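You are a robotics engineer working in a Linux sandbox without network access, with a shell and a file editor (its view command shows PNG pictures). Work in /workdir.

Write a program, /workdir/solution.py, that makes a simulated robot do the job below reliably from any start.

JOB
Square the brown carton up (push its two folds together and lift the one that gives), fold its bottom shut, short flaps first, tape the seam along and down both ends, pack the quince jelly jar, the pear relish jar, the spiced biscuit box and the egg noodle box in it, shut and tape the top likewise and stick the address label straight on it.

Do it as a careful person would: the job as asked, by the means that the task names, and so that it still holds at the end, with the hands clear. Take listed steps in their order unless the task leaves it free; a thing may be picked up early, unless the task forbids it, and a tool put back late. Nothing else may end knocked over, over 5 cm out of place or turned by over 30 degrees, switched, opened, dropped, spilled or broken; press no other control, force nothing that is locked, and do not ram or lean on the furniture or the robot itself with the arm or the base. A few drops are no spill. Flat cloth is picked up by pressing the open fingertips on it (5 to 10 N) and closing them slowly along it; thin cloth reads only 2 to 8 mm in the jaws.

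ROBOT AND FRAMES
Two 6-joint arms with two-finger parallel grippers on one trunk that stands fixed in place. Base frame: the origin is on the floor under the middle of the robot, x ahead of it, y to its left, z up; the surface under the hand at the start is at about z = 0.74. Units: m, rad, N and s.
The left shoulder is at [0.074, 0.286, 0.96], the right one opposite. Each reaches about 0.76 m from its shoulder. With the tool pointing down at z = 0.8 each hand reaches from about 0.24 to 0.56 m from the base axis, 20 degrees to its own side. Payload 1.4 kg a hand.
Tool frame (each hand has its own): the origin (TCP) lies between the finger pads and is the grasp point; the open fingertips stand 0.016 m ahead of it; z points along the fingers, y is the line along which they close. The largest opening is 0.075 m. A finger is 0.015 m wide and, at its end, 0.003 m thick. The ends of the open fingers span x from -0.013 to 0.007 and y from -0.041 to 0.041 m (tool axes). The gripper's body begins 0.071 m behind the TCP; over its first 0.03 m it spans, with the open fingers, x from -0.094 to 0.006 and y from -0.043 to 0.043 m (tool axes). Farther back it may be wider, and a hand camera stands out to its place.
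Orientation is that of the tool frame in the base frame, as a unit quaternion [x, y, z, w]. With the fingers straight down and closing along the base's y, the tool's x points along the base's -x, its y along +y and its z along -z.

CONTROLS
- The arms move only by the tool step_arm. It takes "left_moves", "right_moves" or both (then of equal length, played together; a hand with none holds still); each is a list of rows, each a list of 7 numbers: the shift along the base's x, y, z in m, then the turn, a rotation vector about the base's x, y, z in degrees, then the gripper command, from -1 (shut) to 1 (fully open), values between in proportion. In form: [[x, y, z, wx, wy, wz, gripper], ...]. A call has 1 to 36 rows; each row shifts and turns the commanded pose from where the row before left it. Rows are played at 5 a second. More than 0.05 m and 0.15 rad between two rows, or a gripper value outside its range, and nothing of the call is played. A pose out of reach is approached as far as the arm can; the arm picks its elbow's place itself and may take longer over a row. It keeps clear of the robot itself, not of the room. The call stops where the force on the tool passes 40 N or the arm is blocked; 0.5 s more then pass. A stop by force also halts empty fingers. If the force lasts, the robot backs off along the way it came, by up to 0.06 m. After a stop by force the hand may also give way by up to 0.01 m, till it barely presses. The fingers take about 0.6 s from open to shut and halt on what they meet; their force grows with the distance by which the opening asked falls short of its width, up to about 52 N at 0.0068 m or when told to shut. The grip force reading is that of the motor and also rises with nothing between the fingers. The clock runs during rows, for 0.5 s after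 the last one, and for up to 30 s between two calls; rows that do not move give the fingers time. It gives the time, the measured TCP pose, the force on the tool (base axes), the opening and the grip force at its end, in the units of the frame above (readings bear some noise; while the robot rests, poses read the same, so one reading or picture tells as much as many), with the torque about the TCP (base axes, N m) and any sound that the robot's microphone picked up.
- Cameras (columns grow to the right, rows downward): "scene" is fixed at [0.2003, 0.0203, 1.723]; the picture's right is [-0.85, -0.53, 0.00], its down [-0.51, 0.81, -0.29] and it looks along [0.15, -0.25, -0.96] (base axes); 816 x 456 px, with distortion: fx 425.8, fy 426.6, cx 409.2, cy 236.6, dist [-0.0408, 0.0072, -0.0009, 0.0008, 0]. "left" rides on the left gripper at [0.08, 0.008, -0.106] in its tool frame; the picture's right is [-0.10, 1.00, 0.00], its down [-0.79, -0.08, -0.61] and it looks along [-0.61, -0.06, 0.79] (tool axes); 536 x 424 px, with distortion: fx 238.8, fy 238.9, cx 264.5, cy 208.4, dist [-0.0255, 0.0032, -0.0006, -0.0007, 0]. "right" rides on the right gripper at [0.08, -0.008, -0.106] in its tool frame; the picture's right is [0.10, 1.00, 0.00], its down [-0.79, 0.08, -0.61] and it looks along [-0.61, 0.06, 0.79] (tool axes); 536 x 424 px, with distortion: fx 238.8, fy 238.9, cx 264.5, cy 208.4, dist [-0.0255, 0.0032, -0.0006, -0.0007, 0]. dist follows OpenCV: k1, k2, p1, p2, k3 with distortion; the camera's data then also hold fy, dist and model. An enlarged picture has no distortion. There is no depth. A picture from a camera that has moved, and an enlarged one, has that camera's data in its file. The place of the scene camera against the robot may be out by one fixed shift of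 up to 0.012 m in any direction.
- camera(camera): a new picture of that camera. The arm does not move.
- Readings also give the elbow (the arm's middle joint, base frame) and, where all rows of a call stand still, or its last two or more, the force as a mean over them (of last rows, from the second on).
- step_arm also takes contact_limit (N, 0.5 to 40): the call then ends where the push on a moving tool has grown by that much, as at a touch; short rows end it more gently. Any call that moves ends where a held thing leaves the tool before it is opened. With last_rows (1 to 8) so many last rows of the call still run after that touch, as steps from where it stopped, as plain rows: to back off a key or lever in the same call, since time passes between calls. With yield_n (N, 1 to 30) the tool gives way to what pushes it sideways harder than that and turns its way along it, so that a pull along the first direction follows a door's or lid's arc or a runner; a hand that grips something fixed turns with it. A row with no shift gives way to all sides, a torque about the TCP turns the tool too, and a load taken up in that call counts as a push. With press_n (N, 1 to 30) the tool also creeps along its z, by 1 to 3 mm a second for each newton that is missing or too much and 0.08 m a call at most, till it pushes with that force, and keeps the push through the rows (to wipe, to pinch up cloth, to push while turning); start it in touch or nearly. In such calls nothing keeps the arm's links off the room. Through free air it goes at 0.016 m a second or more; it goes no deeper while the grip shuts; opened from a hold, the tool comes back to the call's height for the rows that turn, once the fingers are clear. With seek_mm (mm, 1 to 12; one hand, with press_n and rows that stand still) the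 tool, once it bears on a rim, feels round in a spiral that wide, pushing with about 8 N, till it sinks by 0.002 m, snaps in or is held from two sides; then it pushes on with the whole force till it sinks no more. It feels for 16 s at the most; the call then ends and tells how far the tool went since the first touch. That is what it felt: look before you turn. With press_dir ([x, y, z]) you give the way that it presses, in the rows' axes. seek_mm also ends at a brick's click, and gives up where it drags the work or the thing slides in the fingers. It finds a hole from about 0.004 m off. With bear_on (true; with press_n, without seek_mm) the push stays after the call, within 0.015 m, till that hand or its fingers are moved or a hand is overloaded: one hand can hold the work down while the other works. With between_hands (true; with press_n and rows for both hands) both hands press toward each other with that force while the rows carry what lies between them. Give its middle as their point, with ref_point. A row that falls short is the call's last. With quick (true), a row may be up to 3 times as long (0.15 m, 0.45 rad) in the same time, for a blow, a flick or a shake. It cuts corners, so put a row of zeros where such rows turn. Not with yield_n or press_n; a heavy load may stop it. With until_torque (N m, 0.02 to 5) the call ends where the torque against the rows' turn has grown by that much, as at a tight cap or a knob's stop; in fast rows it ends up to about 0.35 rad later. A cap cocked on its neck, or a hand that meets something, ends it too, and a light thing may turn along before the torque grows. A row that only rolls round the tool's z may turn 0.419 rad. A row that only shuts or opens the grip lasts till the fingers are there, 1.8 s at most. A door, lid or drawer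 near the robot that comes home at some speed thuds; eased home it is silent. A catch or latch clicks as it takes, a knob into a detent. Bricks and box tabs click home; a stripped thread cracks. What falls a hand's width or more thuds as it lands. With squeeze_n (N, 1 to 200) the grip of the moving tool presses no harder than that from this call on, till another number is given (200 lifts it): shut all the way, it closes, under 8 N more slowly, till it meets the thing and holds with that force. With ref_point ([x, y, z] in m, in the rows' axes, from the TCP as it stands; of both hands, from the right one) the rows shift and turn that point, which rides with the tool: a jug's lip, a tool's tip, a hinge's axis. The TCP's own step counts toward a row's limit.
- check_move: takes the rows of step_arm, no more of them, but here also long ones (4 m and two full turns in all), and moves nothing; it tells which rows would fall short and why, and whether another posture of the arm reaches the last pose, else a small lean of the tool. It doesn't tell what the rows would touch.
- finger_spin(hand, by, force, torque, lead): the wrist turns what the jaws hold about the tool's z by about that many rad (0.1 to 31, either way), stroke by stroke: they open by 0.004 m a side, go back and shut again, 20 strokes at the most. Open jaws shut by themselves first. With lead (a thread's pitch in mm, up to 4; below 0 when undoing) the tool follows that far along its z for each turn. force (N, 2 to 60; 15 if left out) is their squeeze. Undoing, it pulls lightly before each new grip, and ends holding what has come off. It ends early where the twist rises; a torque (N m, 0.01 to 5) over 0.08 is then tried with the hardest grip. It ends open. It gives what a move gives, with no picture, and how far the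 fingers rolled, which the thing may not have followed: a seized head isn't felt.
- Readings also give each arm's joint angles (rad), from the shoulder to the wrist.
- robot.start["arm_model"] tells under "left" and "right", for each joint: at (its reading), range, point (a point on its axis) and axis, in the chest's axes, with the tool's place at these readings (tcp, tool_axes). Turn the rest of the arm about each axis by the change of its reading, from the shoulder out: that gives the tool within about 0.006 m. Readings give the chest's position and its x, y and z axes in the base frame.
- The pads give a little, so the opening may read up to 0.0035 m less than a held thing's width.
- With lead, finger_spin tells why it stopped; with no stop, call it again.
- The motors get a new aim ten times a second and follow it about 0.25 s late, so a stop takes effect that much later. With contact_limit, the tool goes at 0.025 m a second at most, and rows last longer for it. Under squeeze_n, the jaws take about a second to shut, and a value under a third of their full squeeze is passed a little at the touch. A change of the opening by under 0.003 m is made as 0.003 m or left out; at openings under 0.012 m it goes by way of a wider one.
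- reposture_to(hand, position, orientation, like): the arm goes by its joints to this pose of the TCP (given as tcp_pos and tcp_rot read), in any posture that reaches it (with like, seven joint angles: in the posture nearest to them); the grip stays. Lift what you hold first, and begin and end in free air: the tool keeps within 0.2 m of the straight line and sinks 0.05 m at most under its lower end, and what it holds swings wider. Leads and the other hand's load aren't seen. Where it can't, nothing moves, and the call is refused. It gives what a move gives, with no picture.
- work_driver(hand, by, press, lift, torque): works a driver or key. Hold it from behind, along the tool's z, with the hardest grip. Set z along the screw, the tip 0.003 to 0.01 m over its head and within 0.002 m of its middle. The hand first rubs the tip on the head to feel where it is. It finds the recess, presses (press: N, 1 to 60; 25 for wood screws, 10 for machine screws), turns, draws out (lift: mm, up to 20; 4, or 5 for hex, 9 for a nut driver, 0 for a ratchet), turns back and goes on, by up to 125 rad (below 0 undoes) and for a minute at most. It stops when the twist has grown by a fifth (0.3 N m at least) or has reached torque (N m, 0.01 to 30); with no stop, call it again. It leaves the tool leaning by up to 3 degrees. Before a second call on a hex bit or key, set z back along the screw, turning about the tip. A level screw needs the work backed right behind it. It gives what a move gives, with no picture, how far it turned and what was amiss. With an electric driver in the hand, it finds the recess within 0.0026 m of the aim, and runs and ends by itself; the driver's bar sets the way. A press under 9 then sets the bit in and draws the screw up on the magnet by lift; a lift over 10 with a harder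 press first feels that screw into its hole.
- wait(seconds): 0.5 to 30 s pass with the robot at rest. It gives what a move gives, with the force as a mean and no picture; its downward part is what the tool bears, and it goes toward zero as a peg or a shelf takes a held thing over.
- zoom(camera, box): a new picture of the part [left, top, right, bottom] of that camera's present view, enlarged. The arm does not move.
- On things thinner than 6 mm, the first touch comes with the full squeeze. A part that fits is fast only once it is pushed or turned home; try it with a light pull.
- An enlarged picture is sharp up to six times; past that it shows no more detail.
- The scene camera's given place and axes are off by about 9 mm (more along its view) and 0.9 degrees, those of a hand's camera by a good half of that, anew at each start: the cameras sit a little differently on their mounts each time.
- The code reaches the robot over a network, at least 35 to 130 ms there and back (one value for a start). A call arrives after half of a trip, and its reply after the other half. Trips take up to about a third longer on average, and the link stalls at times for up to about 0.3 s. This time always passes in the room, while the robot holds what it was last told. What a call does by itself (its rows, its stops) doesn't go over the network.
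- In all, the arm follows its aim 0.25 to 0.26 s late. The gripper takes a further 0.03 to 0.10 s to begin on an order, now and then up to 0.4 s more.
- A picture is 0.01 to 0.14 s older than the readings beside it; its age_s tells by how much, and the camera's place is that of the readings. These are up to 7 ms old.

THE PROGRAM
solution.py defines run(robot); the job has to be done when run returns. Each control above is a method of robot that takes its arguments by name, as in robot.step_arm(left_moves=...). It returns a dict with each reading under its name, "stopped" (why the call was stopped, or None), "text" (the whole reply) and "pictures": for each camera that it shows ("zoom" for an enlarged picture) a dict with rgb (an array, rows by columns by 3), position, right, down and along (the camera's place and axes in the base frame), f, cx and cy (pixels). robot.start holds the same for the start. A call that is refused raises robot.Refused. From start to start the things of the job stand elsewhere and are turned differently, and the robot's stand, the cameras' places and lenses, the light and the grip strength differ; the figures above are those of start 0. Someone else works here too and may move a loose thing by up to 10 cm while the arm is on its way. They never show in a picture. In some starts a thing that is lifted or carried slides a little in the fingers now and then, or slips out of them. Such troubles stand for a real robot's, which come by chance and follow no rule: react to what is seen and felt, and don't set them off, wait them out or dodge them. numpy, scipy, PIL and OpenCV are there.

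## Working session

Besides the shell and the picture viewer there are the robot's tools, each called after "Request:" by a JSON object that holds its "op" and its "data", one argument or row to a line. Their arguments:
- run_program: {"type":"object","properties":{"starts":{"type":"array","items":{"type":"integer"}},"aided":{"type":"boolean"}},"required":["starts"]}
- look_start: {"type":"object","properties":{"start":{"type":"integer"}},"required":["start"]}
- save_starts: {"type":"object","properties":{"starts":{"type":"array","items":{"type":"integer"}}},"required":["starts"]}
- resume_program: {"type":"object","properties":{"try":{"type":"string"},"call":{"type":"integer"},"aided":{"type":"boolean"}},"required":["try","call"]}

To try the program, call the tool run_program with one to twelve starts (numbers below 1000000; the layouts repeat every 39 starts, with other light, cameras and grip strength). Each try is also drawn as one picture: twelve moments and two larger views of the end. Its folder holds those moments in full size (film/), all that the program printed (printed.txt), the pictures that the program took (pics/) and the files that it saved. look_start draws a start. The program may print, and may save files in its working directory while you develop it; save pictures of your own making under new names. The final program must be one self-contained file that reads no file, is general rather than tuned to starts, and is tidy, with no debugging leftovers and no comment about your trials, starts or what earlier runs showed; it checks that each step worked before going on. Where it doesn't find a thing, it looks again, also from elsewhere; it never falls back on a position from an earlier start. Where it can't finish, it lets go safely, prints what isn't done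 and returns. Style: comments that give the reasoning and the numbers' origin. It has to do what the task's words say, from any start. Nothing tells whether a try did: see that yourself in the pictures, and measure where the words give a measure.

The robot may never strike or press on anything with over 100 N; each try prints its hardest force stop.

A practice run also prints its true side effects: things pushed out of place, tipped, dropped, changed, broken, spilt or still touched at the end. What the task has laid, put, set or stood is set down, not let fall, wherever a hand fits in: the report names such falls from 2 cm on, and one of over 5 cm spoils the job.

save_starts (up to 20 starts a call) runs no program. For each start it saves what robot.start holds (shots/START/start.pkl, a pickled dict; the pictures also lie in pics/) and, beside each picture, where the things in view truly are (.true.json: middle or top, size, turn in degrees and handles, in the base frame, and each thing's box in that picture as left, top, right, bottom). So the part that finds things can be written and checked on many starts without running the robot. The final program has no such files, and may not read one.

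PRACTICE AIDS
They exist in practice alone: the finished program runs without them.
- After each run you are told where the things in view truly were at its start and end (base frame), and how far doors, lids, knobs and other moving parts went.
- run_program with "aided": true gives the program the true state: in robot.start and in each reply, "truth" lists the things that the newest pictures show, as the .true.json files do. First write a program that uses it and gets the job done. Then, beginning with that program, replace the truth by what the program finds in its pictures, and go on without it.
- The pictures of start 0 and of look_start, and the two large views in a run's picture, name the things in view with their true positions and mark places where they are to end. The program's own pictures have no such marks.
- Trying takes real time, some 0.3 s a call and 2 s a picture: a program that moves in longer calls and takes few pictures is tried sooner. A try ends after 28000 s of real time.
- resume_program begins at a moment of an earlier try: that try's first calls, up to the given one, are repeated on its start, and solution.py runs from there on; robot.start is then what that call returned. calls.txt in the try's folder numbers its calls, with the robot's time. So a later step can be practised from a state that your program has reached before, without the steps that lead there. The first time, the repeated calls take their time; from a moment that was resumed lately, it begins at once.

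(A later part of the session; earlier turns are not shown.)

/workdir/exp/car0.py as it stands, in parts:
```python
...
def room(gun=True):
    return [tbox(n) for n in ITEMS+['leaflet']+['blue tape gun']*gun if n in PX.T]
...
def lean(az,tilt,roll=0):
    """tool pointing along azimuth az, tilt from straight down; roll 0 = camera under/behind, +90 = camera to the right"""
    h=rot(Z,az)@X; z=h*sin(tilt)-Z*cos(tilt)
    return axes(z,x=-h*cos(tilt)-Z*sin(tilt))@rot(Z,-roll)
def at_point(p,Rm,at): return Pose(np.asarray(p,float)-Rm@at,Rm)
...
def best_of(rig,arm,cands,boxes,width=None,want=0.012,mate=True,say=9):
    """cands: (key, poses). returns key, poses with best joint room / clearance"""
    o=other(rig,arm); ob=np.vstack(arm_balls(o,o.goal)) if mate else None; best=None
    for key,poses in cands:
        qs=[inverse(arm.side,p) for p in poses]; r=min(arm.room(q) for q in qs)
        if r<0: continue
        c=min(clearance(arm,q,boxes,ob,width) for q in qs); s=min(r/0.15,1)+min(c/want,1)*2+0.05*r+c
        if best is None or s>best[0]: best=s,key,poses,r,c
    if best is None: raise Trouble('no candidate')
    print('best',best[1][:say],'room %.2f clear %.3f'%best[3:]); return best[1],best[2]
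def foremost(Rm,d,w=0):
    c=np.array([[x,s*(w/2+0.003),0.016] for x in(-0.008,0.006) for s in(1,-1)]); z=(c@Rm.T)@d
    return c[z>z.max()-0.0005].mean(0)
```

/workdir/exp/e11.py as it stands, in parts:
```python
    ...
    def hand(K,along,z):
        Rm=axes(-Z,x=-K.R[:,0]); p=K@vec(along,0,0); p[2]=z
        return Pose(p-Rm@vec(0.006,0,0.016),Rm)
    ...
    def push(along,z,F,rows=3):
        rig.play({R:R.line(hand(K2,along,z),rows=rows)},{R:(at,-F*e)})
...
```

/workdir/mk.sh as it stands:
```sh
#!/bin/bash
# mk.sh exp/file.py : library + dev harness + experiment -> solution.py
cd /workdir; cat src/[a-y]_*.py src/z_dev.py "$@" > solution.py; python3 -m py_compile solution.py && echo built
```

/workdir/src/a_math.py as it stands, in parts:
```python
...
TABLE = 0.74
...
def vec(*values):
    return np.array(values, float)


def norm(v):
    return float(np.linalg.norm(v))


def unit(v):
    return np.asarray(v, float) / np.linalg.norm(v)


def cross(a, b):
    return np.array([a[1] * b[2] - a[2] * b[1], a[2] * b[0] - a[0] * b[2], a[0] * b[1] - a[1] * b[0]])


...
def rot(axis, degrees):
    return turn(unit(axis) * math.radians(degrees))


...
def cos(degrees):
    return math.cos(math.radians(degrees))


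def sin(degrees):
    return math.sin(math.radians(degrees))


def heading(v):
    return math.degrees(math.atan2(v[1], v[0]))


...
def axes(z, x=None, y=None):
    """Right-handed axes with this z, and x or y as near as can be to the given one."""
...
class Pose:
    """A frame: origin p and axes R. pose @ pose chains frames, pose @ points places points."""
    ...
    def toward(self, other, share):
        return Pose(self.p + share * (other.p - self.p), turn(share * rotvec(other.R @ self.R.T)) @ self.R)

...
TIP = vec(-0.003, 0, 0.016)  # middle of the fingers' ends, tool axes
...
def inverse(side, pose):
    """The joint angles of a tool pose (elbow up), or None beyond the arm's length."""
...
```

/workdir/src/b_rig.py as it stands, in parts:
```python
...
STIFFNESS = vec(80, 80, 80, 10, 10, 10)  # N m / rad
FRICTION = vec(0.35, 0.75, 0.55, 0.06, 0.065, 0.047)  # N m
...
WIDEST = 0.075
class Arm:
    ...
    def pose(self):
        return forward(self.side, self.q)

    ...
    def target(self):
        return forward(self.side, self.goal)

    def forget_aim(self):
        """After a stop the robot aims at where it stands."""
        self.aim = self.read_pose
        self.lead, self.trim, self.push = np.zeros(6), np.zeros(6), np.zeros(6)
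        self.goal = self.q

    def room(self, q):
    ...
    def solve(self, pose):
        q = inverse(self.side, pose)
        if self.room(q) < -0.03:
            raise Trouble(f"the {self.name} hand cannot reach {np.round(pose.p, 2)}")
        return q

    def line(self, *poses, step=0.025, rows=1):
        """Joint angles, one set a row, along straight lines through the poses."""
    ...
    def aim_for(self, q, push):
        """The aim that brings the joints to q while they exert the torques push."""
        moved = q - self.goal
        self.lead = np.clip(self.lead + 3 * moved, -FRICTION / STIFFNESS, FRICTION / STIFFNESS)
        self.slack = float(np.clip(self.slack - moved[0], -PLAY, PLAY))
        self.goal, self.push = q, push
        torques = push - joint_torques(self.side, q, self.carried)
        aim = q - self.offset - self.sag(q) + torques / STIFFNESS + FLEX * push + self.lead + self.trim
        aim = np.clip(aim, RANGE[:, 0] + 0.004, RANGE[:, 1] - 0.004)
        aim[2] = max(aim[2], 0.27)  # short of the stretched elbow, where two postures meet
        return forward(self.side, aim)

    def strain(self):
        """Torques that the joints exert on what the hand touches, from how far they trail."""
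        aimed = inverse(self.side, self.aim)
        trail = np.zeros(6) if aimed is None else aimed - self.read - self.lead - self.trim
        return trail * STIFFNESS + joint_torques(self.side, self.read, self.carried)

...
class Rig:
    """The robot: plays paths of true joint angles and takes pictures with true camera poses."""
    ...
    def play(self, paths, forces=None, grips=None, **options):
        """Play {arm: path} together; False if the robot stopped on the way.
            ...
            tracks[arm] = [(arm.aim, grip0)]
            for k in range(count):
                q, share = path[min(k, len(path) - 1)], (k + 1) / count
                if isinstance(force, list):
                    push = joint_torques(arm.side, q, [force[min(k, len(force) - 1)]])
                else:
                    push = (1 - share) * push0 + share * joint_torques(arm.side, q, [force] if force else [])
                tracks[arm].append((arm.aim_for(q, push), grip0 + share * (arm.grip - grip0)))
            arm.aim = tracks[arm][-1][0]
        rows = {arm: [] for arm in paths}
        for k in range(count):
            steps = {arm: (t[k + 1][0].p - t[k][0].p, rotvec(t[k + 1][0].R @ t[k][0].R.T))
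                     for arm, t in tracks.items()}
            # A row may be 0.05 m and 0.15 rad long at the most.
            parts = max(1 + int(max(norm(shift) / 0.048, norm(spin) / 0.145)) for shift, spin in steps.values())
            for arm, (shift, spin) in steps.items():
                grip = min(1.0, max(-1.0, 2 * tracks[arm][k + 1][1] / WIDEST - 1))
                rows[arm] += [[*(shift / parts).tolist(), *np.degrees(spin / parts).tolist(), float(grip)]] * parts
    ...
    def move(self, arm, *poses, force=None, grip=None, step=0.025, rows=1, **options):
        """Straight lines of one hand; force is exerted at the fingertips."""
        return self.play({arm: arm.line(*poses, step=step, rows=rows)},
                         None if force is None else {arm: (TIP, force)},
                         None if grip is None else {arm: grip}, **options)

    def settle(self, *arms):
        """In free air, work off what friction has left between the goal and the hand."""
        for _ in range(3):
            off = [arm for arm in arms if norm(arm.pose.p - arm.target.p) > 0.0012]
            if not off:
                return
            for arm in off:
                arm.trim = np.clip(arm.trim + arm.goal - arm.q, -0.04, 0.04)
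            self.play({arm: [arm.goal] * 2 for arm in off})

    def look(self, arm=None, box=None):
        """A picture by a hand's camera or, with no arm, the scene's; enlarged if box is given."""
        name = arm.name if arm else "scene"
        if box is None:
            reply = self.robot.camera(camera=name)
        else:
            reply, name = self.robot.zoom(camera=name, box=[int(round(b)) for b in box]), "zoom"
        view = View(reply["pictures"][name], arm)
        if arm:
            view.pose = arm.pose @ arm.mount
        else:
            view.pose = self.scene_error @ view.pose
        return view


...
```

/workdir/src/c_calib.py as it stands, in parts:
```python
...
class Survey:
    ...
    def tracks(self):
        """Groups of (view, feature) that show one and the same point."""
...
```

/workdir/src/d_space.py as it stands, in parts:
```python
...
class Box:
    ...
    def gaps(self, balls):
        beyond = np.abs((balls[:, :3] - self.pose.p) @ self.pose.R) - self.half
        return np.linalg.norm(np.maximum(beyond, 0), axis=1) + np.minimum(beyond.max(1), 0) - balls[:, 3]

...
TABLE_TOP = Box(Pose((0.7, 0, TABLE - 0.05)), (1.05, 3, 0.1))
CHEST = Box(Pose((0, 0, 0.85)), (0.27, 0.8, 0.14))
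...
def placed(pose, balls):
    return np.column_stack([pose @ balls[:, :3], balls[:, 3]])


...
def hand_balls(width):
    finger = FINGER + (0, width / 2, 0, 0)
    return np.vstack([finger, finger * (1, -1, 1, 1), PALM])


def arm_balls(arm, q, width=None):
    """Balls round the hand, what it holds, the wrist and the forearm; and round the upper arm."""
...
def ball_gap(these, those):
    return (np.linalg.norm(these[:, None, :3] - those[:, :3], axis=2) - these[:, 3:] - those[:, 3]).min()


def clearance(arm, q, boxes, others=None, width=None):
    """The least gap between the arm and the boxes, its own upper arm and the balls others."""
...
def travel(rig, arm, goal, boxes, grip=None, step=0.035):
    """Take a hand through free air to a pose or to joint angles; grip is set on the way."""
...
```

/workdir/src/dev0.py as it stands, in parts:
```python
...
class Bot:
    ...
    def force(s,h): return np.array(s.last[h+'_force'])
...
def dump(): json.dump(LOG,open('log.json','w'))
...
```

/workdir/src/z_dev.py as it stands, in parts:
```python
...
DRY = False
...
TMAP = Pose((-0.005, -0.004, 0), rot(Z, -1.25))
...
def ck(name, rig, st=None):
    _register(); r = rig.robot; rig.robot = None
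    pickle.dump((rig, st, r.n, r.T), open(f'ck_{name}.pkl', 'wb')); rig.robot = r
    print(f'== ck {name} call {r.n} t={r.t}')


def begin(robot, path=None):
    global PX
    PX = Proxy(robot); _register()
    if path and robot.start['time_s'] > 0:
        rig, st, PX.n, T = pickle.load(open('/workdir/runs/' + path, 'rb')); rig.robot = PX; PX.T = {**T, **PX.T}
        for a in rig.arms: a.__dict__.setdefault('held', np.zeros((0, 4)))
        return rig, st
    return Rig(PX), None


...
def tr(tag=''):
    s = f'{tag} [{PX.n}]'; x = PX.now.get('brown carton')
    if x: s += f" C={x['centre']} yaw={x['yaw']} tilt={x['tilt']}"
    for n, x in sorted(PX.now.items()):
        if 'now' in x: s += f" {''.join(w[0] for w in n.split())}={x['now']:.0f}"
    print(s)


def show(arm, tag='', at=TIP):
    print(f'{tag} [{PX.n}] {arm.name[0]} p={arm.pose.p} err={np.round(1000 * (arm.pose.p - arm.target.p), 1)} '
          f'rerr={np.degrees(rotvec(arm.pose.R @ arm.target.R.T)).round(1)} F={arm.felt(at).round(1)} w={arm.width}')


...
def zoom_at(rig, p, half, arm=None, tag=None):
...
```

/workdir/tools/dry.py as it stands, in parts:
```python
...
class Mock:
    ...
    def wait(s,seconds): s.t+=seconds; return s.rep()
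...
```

```bash
cd /workdir
python3 - <<'E'
s=open('/workdir/src/b_rig.py').read()
s=s.replace("self.lead + 3 * moved","self.lead + 8 * moved")
old=s[s.index("    def settle(self"):s.index("    def look(self")]
new='''    def settle(self, *arms, within=0.0012):
        """Work off what friction or a springy load has left between the goal and the hand."""
        for _ in range(3):
            off = [arm for arm in arms if norm(arm.pose.p - arm.target.p) > within]
            if not off:
                return
            for arm in off:
                arm.correct()
            self.play({arm: [arm.goal] * 2 for arm in off}, {arm: arm.force for arm in off})

'''
s=s.replace(old,new)
s=s.replace('''    def strain(self):''','''    def correct(self):
        """A joint that fell short gets more of a lead; one that overshot is led back."""
        error = self.goal - self.q
        error[np.abs(error) < 0.0006] = 0
        self.trim = np.clip(self.trim + error * (error * self.lead > 0), -0.04, 0.04)
        self.lead = np.where(error == 0, self.lead, np.sign(error) * FRICTION / STIFFNESS)

    def strain(self):''')
s=s.replace("        self.goal, self.push = q, push\n","        self.trim *= np.exp(-np.abs(moved) / 0.15)  # what held in one posture fades in the next\n        self.goal, self.push = q, push\n")
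s=s.replace("        self.goal = self.q\n","        self.goal, self.force = self.q, None\n")
s=s.replace("            arm.aim = tracks[arm][-1][0]\n","            arm.aim, arm.force = tracks[arm][-1][0], force[-1] if isinstance(force, list) else force\n")
open('/workdir/src/b_rig.py','w').write(s)
s=open('/workdir/src/z_dev.py').read()
s+='''

LOG = []
_play = Rig.play
def _logged(self, paths, *a, **k):
    r = _play(self, paths, *a, **k)
    for arm in paths:
        LOG.append((PX.n, arm.side, inverse(arm.side, arm.aim), arm.read, arm.lead.copy(), arm.trim.copy(), arm.push.copy(), bool(arm.carried), arm.goal - arm.q))
    if not DRY: pickle.dump(LOG, open('log.pkl', 'wb'))
    return r
Rig.play = _logged
'''
s=s.replace("for a in rig.arms: a.__dict__.setdefault('held', np.zeros((0, 4)))","for a in rig.arms: a.__dict__.setdefault('held', np.zeros((0, 4))); a.__dict__.setdefault('force', None)")
open('/workdir/src/z_dev.py','w').write(s)
E
cat > exp/flap0.py <<'E'
HL,HW,HH,TH,FL=0.095,0.0675,0.0505,0.0035,0.0685
def stand_up(rig,B,boxes,end,depth):
    """B: lying box frame (x right, y forward); end: level frame on the table; depth: rim height when standing."""
    L=rig.left; hinge=vec(0,-HH,HW+TH/2); diag=math.hypot(depth,2*HW)
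    H0=Pose(B@hinge,B.R); H1=Pose(end@vec(0,HW+TH/2,depth),end.R@rot(X,-90)); top=Pose(end@vec(0,0.01,diag+0.012),H1.R)
    up=[H0.toward(top,s)+0.02*math.sin(math.pi*s)*Z for s in np.linspace(0,1,13)]
    down=[Pose(end@vec(0,0.01+(HW+TH/2-0.01)*s,diag+0.012-(diag+0.014-depth)*s**1.5),H1.R) for s in np.linspace(0,1,7)[1:]]
    cands=[]
    for gam in (25,35,45,55,65):
        for x in (-0.02,0.0):
            z=vec(sin(gam),cos(gam),0); g=Pose((x,-FL+0.018,0),axes(z,x=cross(Z,z))); back=Pose(-0.05*Y)
            cands.append(((gam,x,g),[f@g for f in up[::3]+down[-1:]]+[H0@back@g,H1@back@g]))
    (_,_,g),_=best_of(rig,L,cands,boxes+[TABLE_TOP,CHEST],0.04,mate=False,say=2)
    car=Box(B,(0.21,0.24,0.143)); back=Pose(-0.05*Y)
    travel(rig,L,H0@back@g,boxes+[car],grip=0.04); rig.settle(L); rig.move(L,H0@g,step=0.012); rig.settle(L); show(L)
    rig.move(L,H0@g,grip=0.008,rows=5); rig.move(L,H0@g,grip=0,rows=3,squeeze_n=15); show(L,'pinched')
    rig.move(L,*[f@g for f in up[1:]],step=0.02); rig.look(); tr('hang'); show(L)
    rig.move(L,*[f@g for f in down],step=0.008); rig.settle(L); rig.look(); tr('down'); show(L)
    rig.move(L,L.target,grip=0.03,rows=4); rig.move(L,H1@back@g,step=0.015); rig.look(); tr('free')
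def flap_frame(S,name,angle):
    """origin on the hinge, x along it, y out of the outer face, z along the flap"""
    out={'left':-X,'right':X,'near':-Y,'far':Y}[name]; short=name in('left','right')
    return S@Pose(out*((HL if short else HW)+TH/2)-0.004*short*Z,axes(Z*cos(angle)-out*sin(angle),y=out*cos(angle)+Z*sin(angle)))
def carton_boxes(S,**ang):
    h=S.p[2]-TABLE; out=[Box(S-(h/2+0.004)*Z,(2*(HL+TH),2*(HW+TH),h))]
    for n,a in ang.items(): out.append(Box(flap_frame(S,n,a)@Pose(FL/2*Z),(2*(HW if n in('left','right') else HL),TH,FL)))
    return out
def on_flap(S,name,angle,Rm,side,r=0.055,off=0,at=None):
    F=flap_frame(S,name,angle); p=F@vec(0,TH/2+off,r)+side*(S.R[:,1] if name in('left','right') else S.R[:,0])
    return at_point(p,Rm,foremost(Rm,-F.R[:,1]) if at is None else at)
def fpush(S,name,angle,f): return -f*min(1,angle/50)*flap_frame(S,name,angle).R[:,1]
def tstand(rim):
    P={n:np.array(x['pivot']) for n,x in PX.now.items() if 'pivot' in x and n.endswith('flap')}
    c=PX.now.get('brown carton'); print({n:p for n,p in P.items()},c and c['centre'])
    k='bottom' if rim>0.12 else 'top'; pts=[];es=[]
    for n,x in PX.now.items():
        if n.endswith(k+' flap') and n.split()[0] in('front','back'): pts.append(np.array(x['pivot'])); e=unit(x['axis']); es.append(-e*np.sign(e[1]))
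    e=unit(np.mean(es,0)*(1,1,0)); p=np.mean(pts,0); print('rim',p,len(pts),heading(e))
    return Pose(p,np.column_stack([e,cross(Z,e),Z]))
def close_flaps(rig,S,boxes):
    L,R=rig.arms; e,w=S.R[:,0],S.R[:,1]; car=carton_boxes(S,left=0,right=0,near=0,far=0); longs=car[3:]
    Rr=S.R@axes(vec(0,sin(20),-cos(20)),x=-Y); outer=vec(-0.001,np.sign(Rr[:,1]@e)*0.038,0.016)
    def PR(a,off=0): return on_flap(S,'right',a,Rr,0.022,0.057,off,outer)
    def PL(Rm,a,off=0,side=-0.03): return on_flap(S,'left',a,Rm,side,0.05,off)
    Rb=np.vstack(arm_balls(R,R.solve(PR(90)),WIDEST))
    cands=[((az,t,ro),[PL(lean(heading(e)+az,t,ro),a,o) for a,o in((0,0.02),(50,0),(92,0))]) for az in(0,10,20) for t in(35,45,55) for ro in (0,)]
    kl,_=best_of(rig,L,cands,boxes+longs,0,mate=False); Rl=lean(heading(e)+kl[0],*kl[1:])
    print('gap',ball_gap(arm_balls(L,L.solve(PL(Rl,92)),0)[0],Rb),'R-longs',clearance(R,R.solve(PR(90)),longs,width=WIDEST))
    travel(rig,R,PR(0,0.02)+0.04*Z,boxes+car,grip=WIDEST); travel(rig,L,PL(Rl,0,0.02),boxes+car,grip=0); rig.move(R,PR(0,0.02),step=0.015); rig.settle(L,R)
    rig.play({L:L.line(PL(Rl,0),rows=4),R:R.line(PR(0),rows=4)})
    A=np.linspace(0,1,17)[1:]; al=np.minimum(92,A*105); ar=np.minimum(al,np.where(A<0.45,A*105,47+(A-0.45)/0.55*44))
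    rig.play({L:[L.solve(PL(Rl,a)) for a in al],R:[R.solve(PR(a)) for a in ar]},{L:[(TIP,fpush(S,'left',a,0.8)) for a in al],R:[(outer,fpush(S,'right',a,0.8)) for a in ar]})
    rig.look(); tr('short'); show(L); show(R)
    rig.play({R:[R.goal]*2},{R:(TIP,-1.6*Z)}); rig.move(L,L.target+0.05*Z-0.06*e); rig.settle(R); rig.look(); tr('R holds'); show(R); zoom_at(rig,S.p,0.15,tag='short')
    def PN(Rm,a,off=0): return on_flap(S,'near',a,Rm,-0.06,0.052,off)
    held=carton_boxes(S,left=90,right=90,near=0,far=0)
    cands=[((az,t,ro),[PN(lean(heading(e)+az,t,ro),a,o) for a,o in((0,0.02),(50,0),(90,0))]) for az in(30,40,50) for t in(40,50,60) for ro in (0,45,90,-45)]
    cands=[c for c in cands if held[3].gaps(placed(c[1][0],hand_balls(0))).min()>0.012]
    kl,_=best_of(rig,L,cands,boxes,0); Rl=lean(heading(e)+kl[0],*kl[1:])
    travel(rig,L,PN(Rl,0,0.02),boxes+held); rig.settle(L); A=np.linspace(0,90,14)
    rig.move(L,PN(Rl,0),rows=3); rig.play({L:[L.solve(PN(Rl,a)) for a in A]},{L:[(TIP,fpush(S,'near',a,1.3)) for a in A]}); rig.look(); tr('near'); show(L)
    rig.play({L:[L.goal]*2},{L:(TIP,-3*Z)}); rig.move(R,R.target-0.1*Rr[:,2],step=0.02); rig.look(); tr('L holds'); show(L)
    Rr=S.R@axes(vec(0,sin(3),-cos(3)),x=-Y)
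    def PF(a,off=0): return on_flap(S,'far',a,Rr,0.04,0.052,off)
    held=carton_boxes(S,far=0)
    travel(rig,R,PF(0,0.015)+0.04*Z,boxes+held,grip=0); rig.move(R,PF(0,0.015),step=0.015); rig.settle(R)
    rig.move(R,PF(0),rows=3); rig.play({R:[R.solve(PF(a)) for a in A]},{R:[(TIP,fpush(S,'far',a,1.3)) for a in A]}); rig.play({R:[R.goal]*2},{R:(TIP,-3*Z)}); rig.look(); tr('far'); show(R); zoom_at(rig,S.p,0.15,tag='long')
    return Rl
E
cat > exp/e17.py <<'E'
def run(robot):
    rig,K=begin(robot,'026_start28/ck_over.pkl'); L,R=rig.arms
    K=TMAP@Pose((0.5,-0.184,0.742),rot(Z,-90)); e,a=K.R[:,0],K.R[:,1]
    rig.move(L,L.target+0.01*Z,step=0.005); rig.move(L,L.target-0.05*a+0.03*Z); rig.move(R,R.target+0.1*Z)
    B=Pose(K@vec(0.012,0,0.069),K.R); end=Pose((0.41,-0.2,TABLE),rot(Z,-85))
    stand_up(rig,B,room(),end,0.1695)
    S=end+0.1695*Z if DRY else tstand(0.17); ck('stand',rig,S)
    close_flaps(rig,S,room()); ck('closed',rig,S)
    rig.robot.wait(seconds=10)
    rig.play({x:x.line(x.target+0.08*Z,step=0.01,rows=9) for x in rig.arms}); rig.look(); tr('let go'); zoom_at(rig,S.p,0.15,tag='free')
E
./mk.sh exp/car0.py exp/flap0.py exp/e17.py && python3 tools/dry.py -v | grep -E "best|dry|Error|Trouble|gap"
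```

```text
built
best (65, 0.0) room 0.16 clear 0.008
best (0, 55, 0) room 0.89 clear 0.005
gap 0.0031693138409675838 R-longs 0.007544720654448675
best (30, 60, -45) room 1.09 clear 0.018
/tools/dry.py", line 45, in <module>
    raise Trouble(f"the {self.name} hand cannot reach {np.round(pose.p, 2)}")
sol.Trouble: the right hand cannot reach [ 0.5  -0.23  1.02]
```

```bash
cd /workdir && python3 - <<'E'
s=open('exp/flap0.py').read()
s=s.replace("Rr=S.R@axes(vec(0,sin(3),-cos(3)),x=-Y)","Rr=S.R@axes(vec(0,sin(20),-cos(20)),x=-Y)").replace("0.04,0.052,off)","0.04,0.052,off+0.017*max(0,math.tan(math.radians(20-a))))")
s=s.replace("side=-0.03): return on_flap(S,'left',a,Rm,side,0.05,off)","side=-0.028): return on_flap(S,'left',a,Rm,side,0.044,off)")
open('exp/flap0.py','w').write(s)
E
./mk.sh exp/car0.py exp/flap0.py exp/e17.py && python3 tools/dry.py -v | grep -E "best|dry|Error|Trouble|gap"
```

```text
built
best (65, 0.0) room 0.16 clear 0.008
best (0, 55, 0) room 0.89 clear 0.011
gap 0.005166941249964575 R-longs 0.007544720654448675
best (30, 60, -45) room 1.09 clear 0.018
dry run ok, robot time 102
```

```bash
cd /workdir && sed -i "s/        if best is None or s>best\[0\]: best=s,key,poses,r,c/        if os.environ.get('ALL'): print('   cand',key[:say],round(r,2),round(c,3),np.degrees(min(qs,key=arm.room)).round())\n&/" exp/car0.py && ./mk.sh exp/car0.py exp/flap0.py exp/e17.py && ALL=1 python3 tools/dry.py -v | grep cand | head -10
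```

```text
built
   cand (65, -0.02) 0.1 0.008 [ 64.  53. 120. -84.  88. -90.]
   cand (65, 0.0) 0.16 0.008 [ 65.  55. 115. -80.  89. -90.]
   cand (0, 35, 0) 0.68 0.005 [ 50.  40.  62.  48.  71. -30.]
   cand (0, 45, 0) 0.95 0.007 [ 48.  33.  76.  32.  65. -28.]
   cand (0, 55, 0) 0.89 0.011 [ 40.  18. 103.  13.  55. -29.]
   cand (10, 35, 0) 0.76 0.003 [ 51.  37.  67.  43.  76. -20.]
   cand (10, 45, 0) 1.05 -0.0 [ 50.  31.  80.  27.  72. -19.]
   cand (10, 55, 0) 1.05 0.004 [ 43.  15. 108.   6.  64. -20.]
   cand (20, 35, 0) 0.82 0.003 [ 52.  36.  70.  40.  83. -11.]
   cand (20, 45, 0) 1.11 -0.004 [ 52.  29.  83.  23.  81. -10.]
```

```bash
cd /workdir && python3 - <<'E'
s=open('exp/flap0.py').read()
old=s[s.index("    up=[H0.toward"):s.index("    rig.move(L,*[f@g for f in down]")]
new='''    down=[Pose(end@vec(0,0.01+(HW+TH/2-0.01)*s,diag+0.012-(diag+0.014-depth)*s**1.5),H1.R) for s in np.linspace(0,1,7)[1:]]
    cands=[]; back=Pose(-0.045*Y); grip=vec(0,-FL+0.014,0)
    for dl in (20,30,40):
      bent=H0@Pose(R=rot(X,-dl)); first=Pose(H0@grip,bent.R)@Pose(-grip)
      up=[bent.toward(top,s)+0.02*math.sin(math.pi*s)*Z for s in np.linspace(0,1,13)]
      for gam in (20,30,40,50):
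            z=vec(sin(gam),cos(gam),0); g=Pose(grip-0.01*X,axes(z,x=cross(Z,z)))
            cands.append(((dl,gam,g,first,up),[f@g for f in [first]+up[::3]+down[-1:]]+[first@back@g,H1@back@g]))
    (_,_,g,first,up),_=best_of(rig,L,cands,boxes+[TABLE_TOP,CHEST],0.04,mate=False,say=2)
    car=Box(B,(0.21,0.24,0.143))
    travel(rig,L,first@back@g,boxes+[car],grip=0.045); rig.settle(L); rig.move(L,first@g,step=0.012); rig.settle(L); show(L)
    rig.move(L,first.toward(up[0],0.7)@g,grip=0.008,rows=6); rig.move(L,up[0]@g,grip=0,rows=3,squeeze_n=15); show(L,'pinched'); rig.look(); tr()
    rig.move(L,*[f@g for f in up[1:]],step=0.02); rig.look(); tr('hang'); show(L)
'''
s=s.replace(old,new)
open('exp/flap0.py','w').write(s)
E
./mk.sh exp/car0.py exp/flap0.py exp/e17.py && ALL=1 python3 tools/dry.py -v | grep -E "cand|best|dry" | sed -n '1,13p;$p'
```

```text
built
  File "/workdir/tools/dry.py", line 45, in <module>
    (_,_,g,first,up),_=best_of(rig,L,cands,boxes+[TABLE_TOP,CHEST],0.04,mate=False,say=2)
  File "/workdir/solution.py", line 884, in best_of
    if best is None: raise Trouble('no candidate')
sol.Trouble: no candidate
sol.Trouble: no candidate
```

```bash
cd /workdir && wc -l src/*.py exp/*.py tools/*.py && cat mk.sh
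```

```text
   169 src/a_math.py
   241 src/b_rig.py
   190 src/c_calib.py
   117 src/d_space.py
   164 src/dev0.py
    58 src/dev1.py
   132 src/z_dev.py
    39 exp/car0.py
    37 exp/e1.py
    21 exp/e10.py
    34 exp/e11.py
    34 exp/e12.py
    26 exp/e13.py
    30 exp/e14.py
    21 exp/e15.py
    24 exp/e16.py
    10 exp/e17.py
    35 exp/e2.py
    21 exp/e3.py
    29 exp/e4.py
    24 exp/e5.py
    29 exp/e6.py
    26 exp/e7.py
    31 exp/e8.py
     8 exp/e9.py
    69 exp/flap0.py
    10 exp/gun0.py
    37 exp/turn0.py
    41 tools/ba.py
    74 tools/ba2.py
    40 tools/ba3.py
    48 tools/dry.py
    31 tools/fitbody.py
    17 tools/fitk.py
    15 tools/fk.py
    32 tools/gunsearch.py
    27 tools/lay.py
    19 tools/lib.py
    15 tools/mont.py
    27 tools/t_cal.py
  2052 total
#!/bin/bash
# mk.sh exp/file.py : library + dev harness + experiment -> solution.py
cd /workdir; cat src/[a-y]_*.py src/z_dev.py "$@" > solution.py; python3 -m py_compile solution.py && echo built
```

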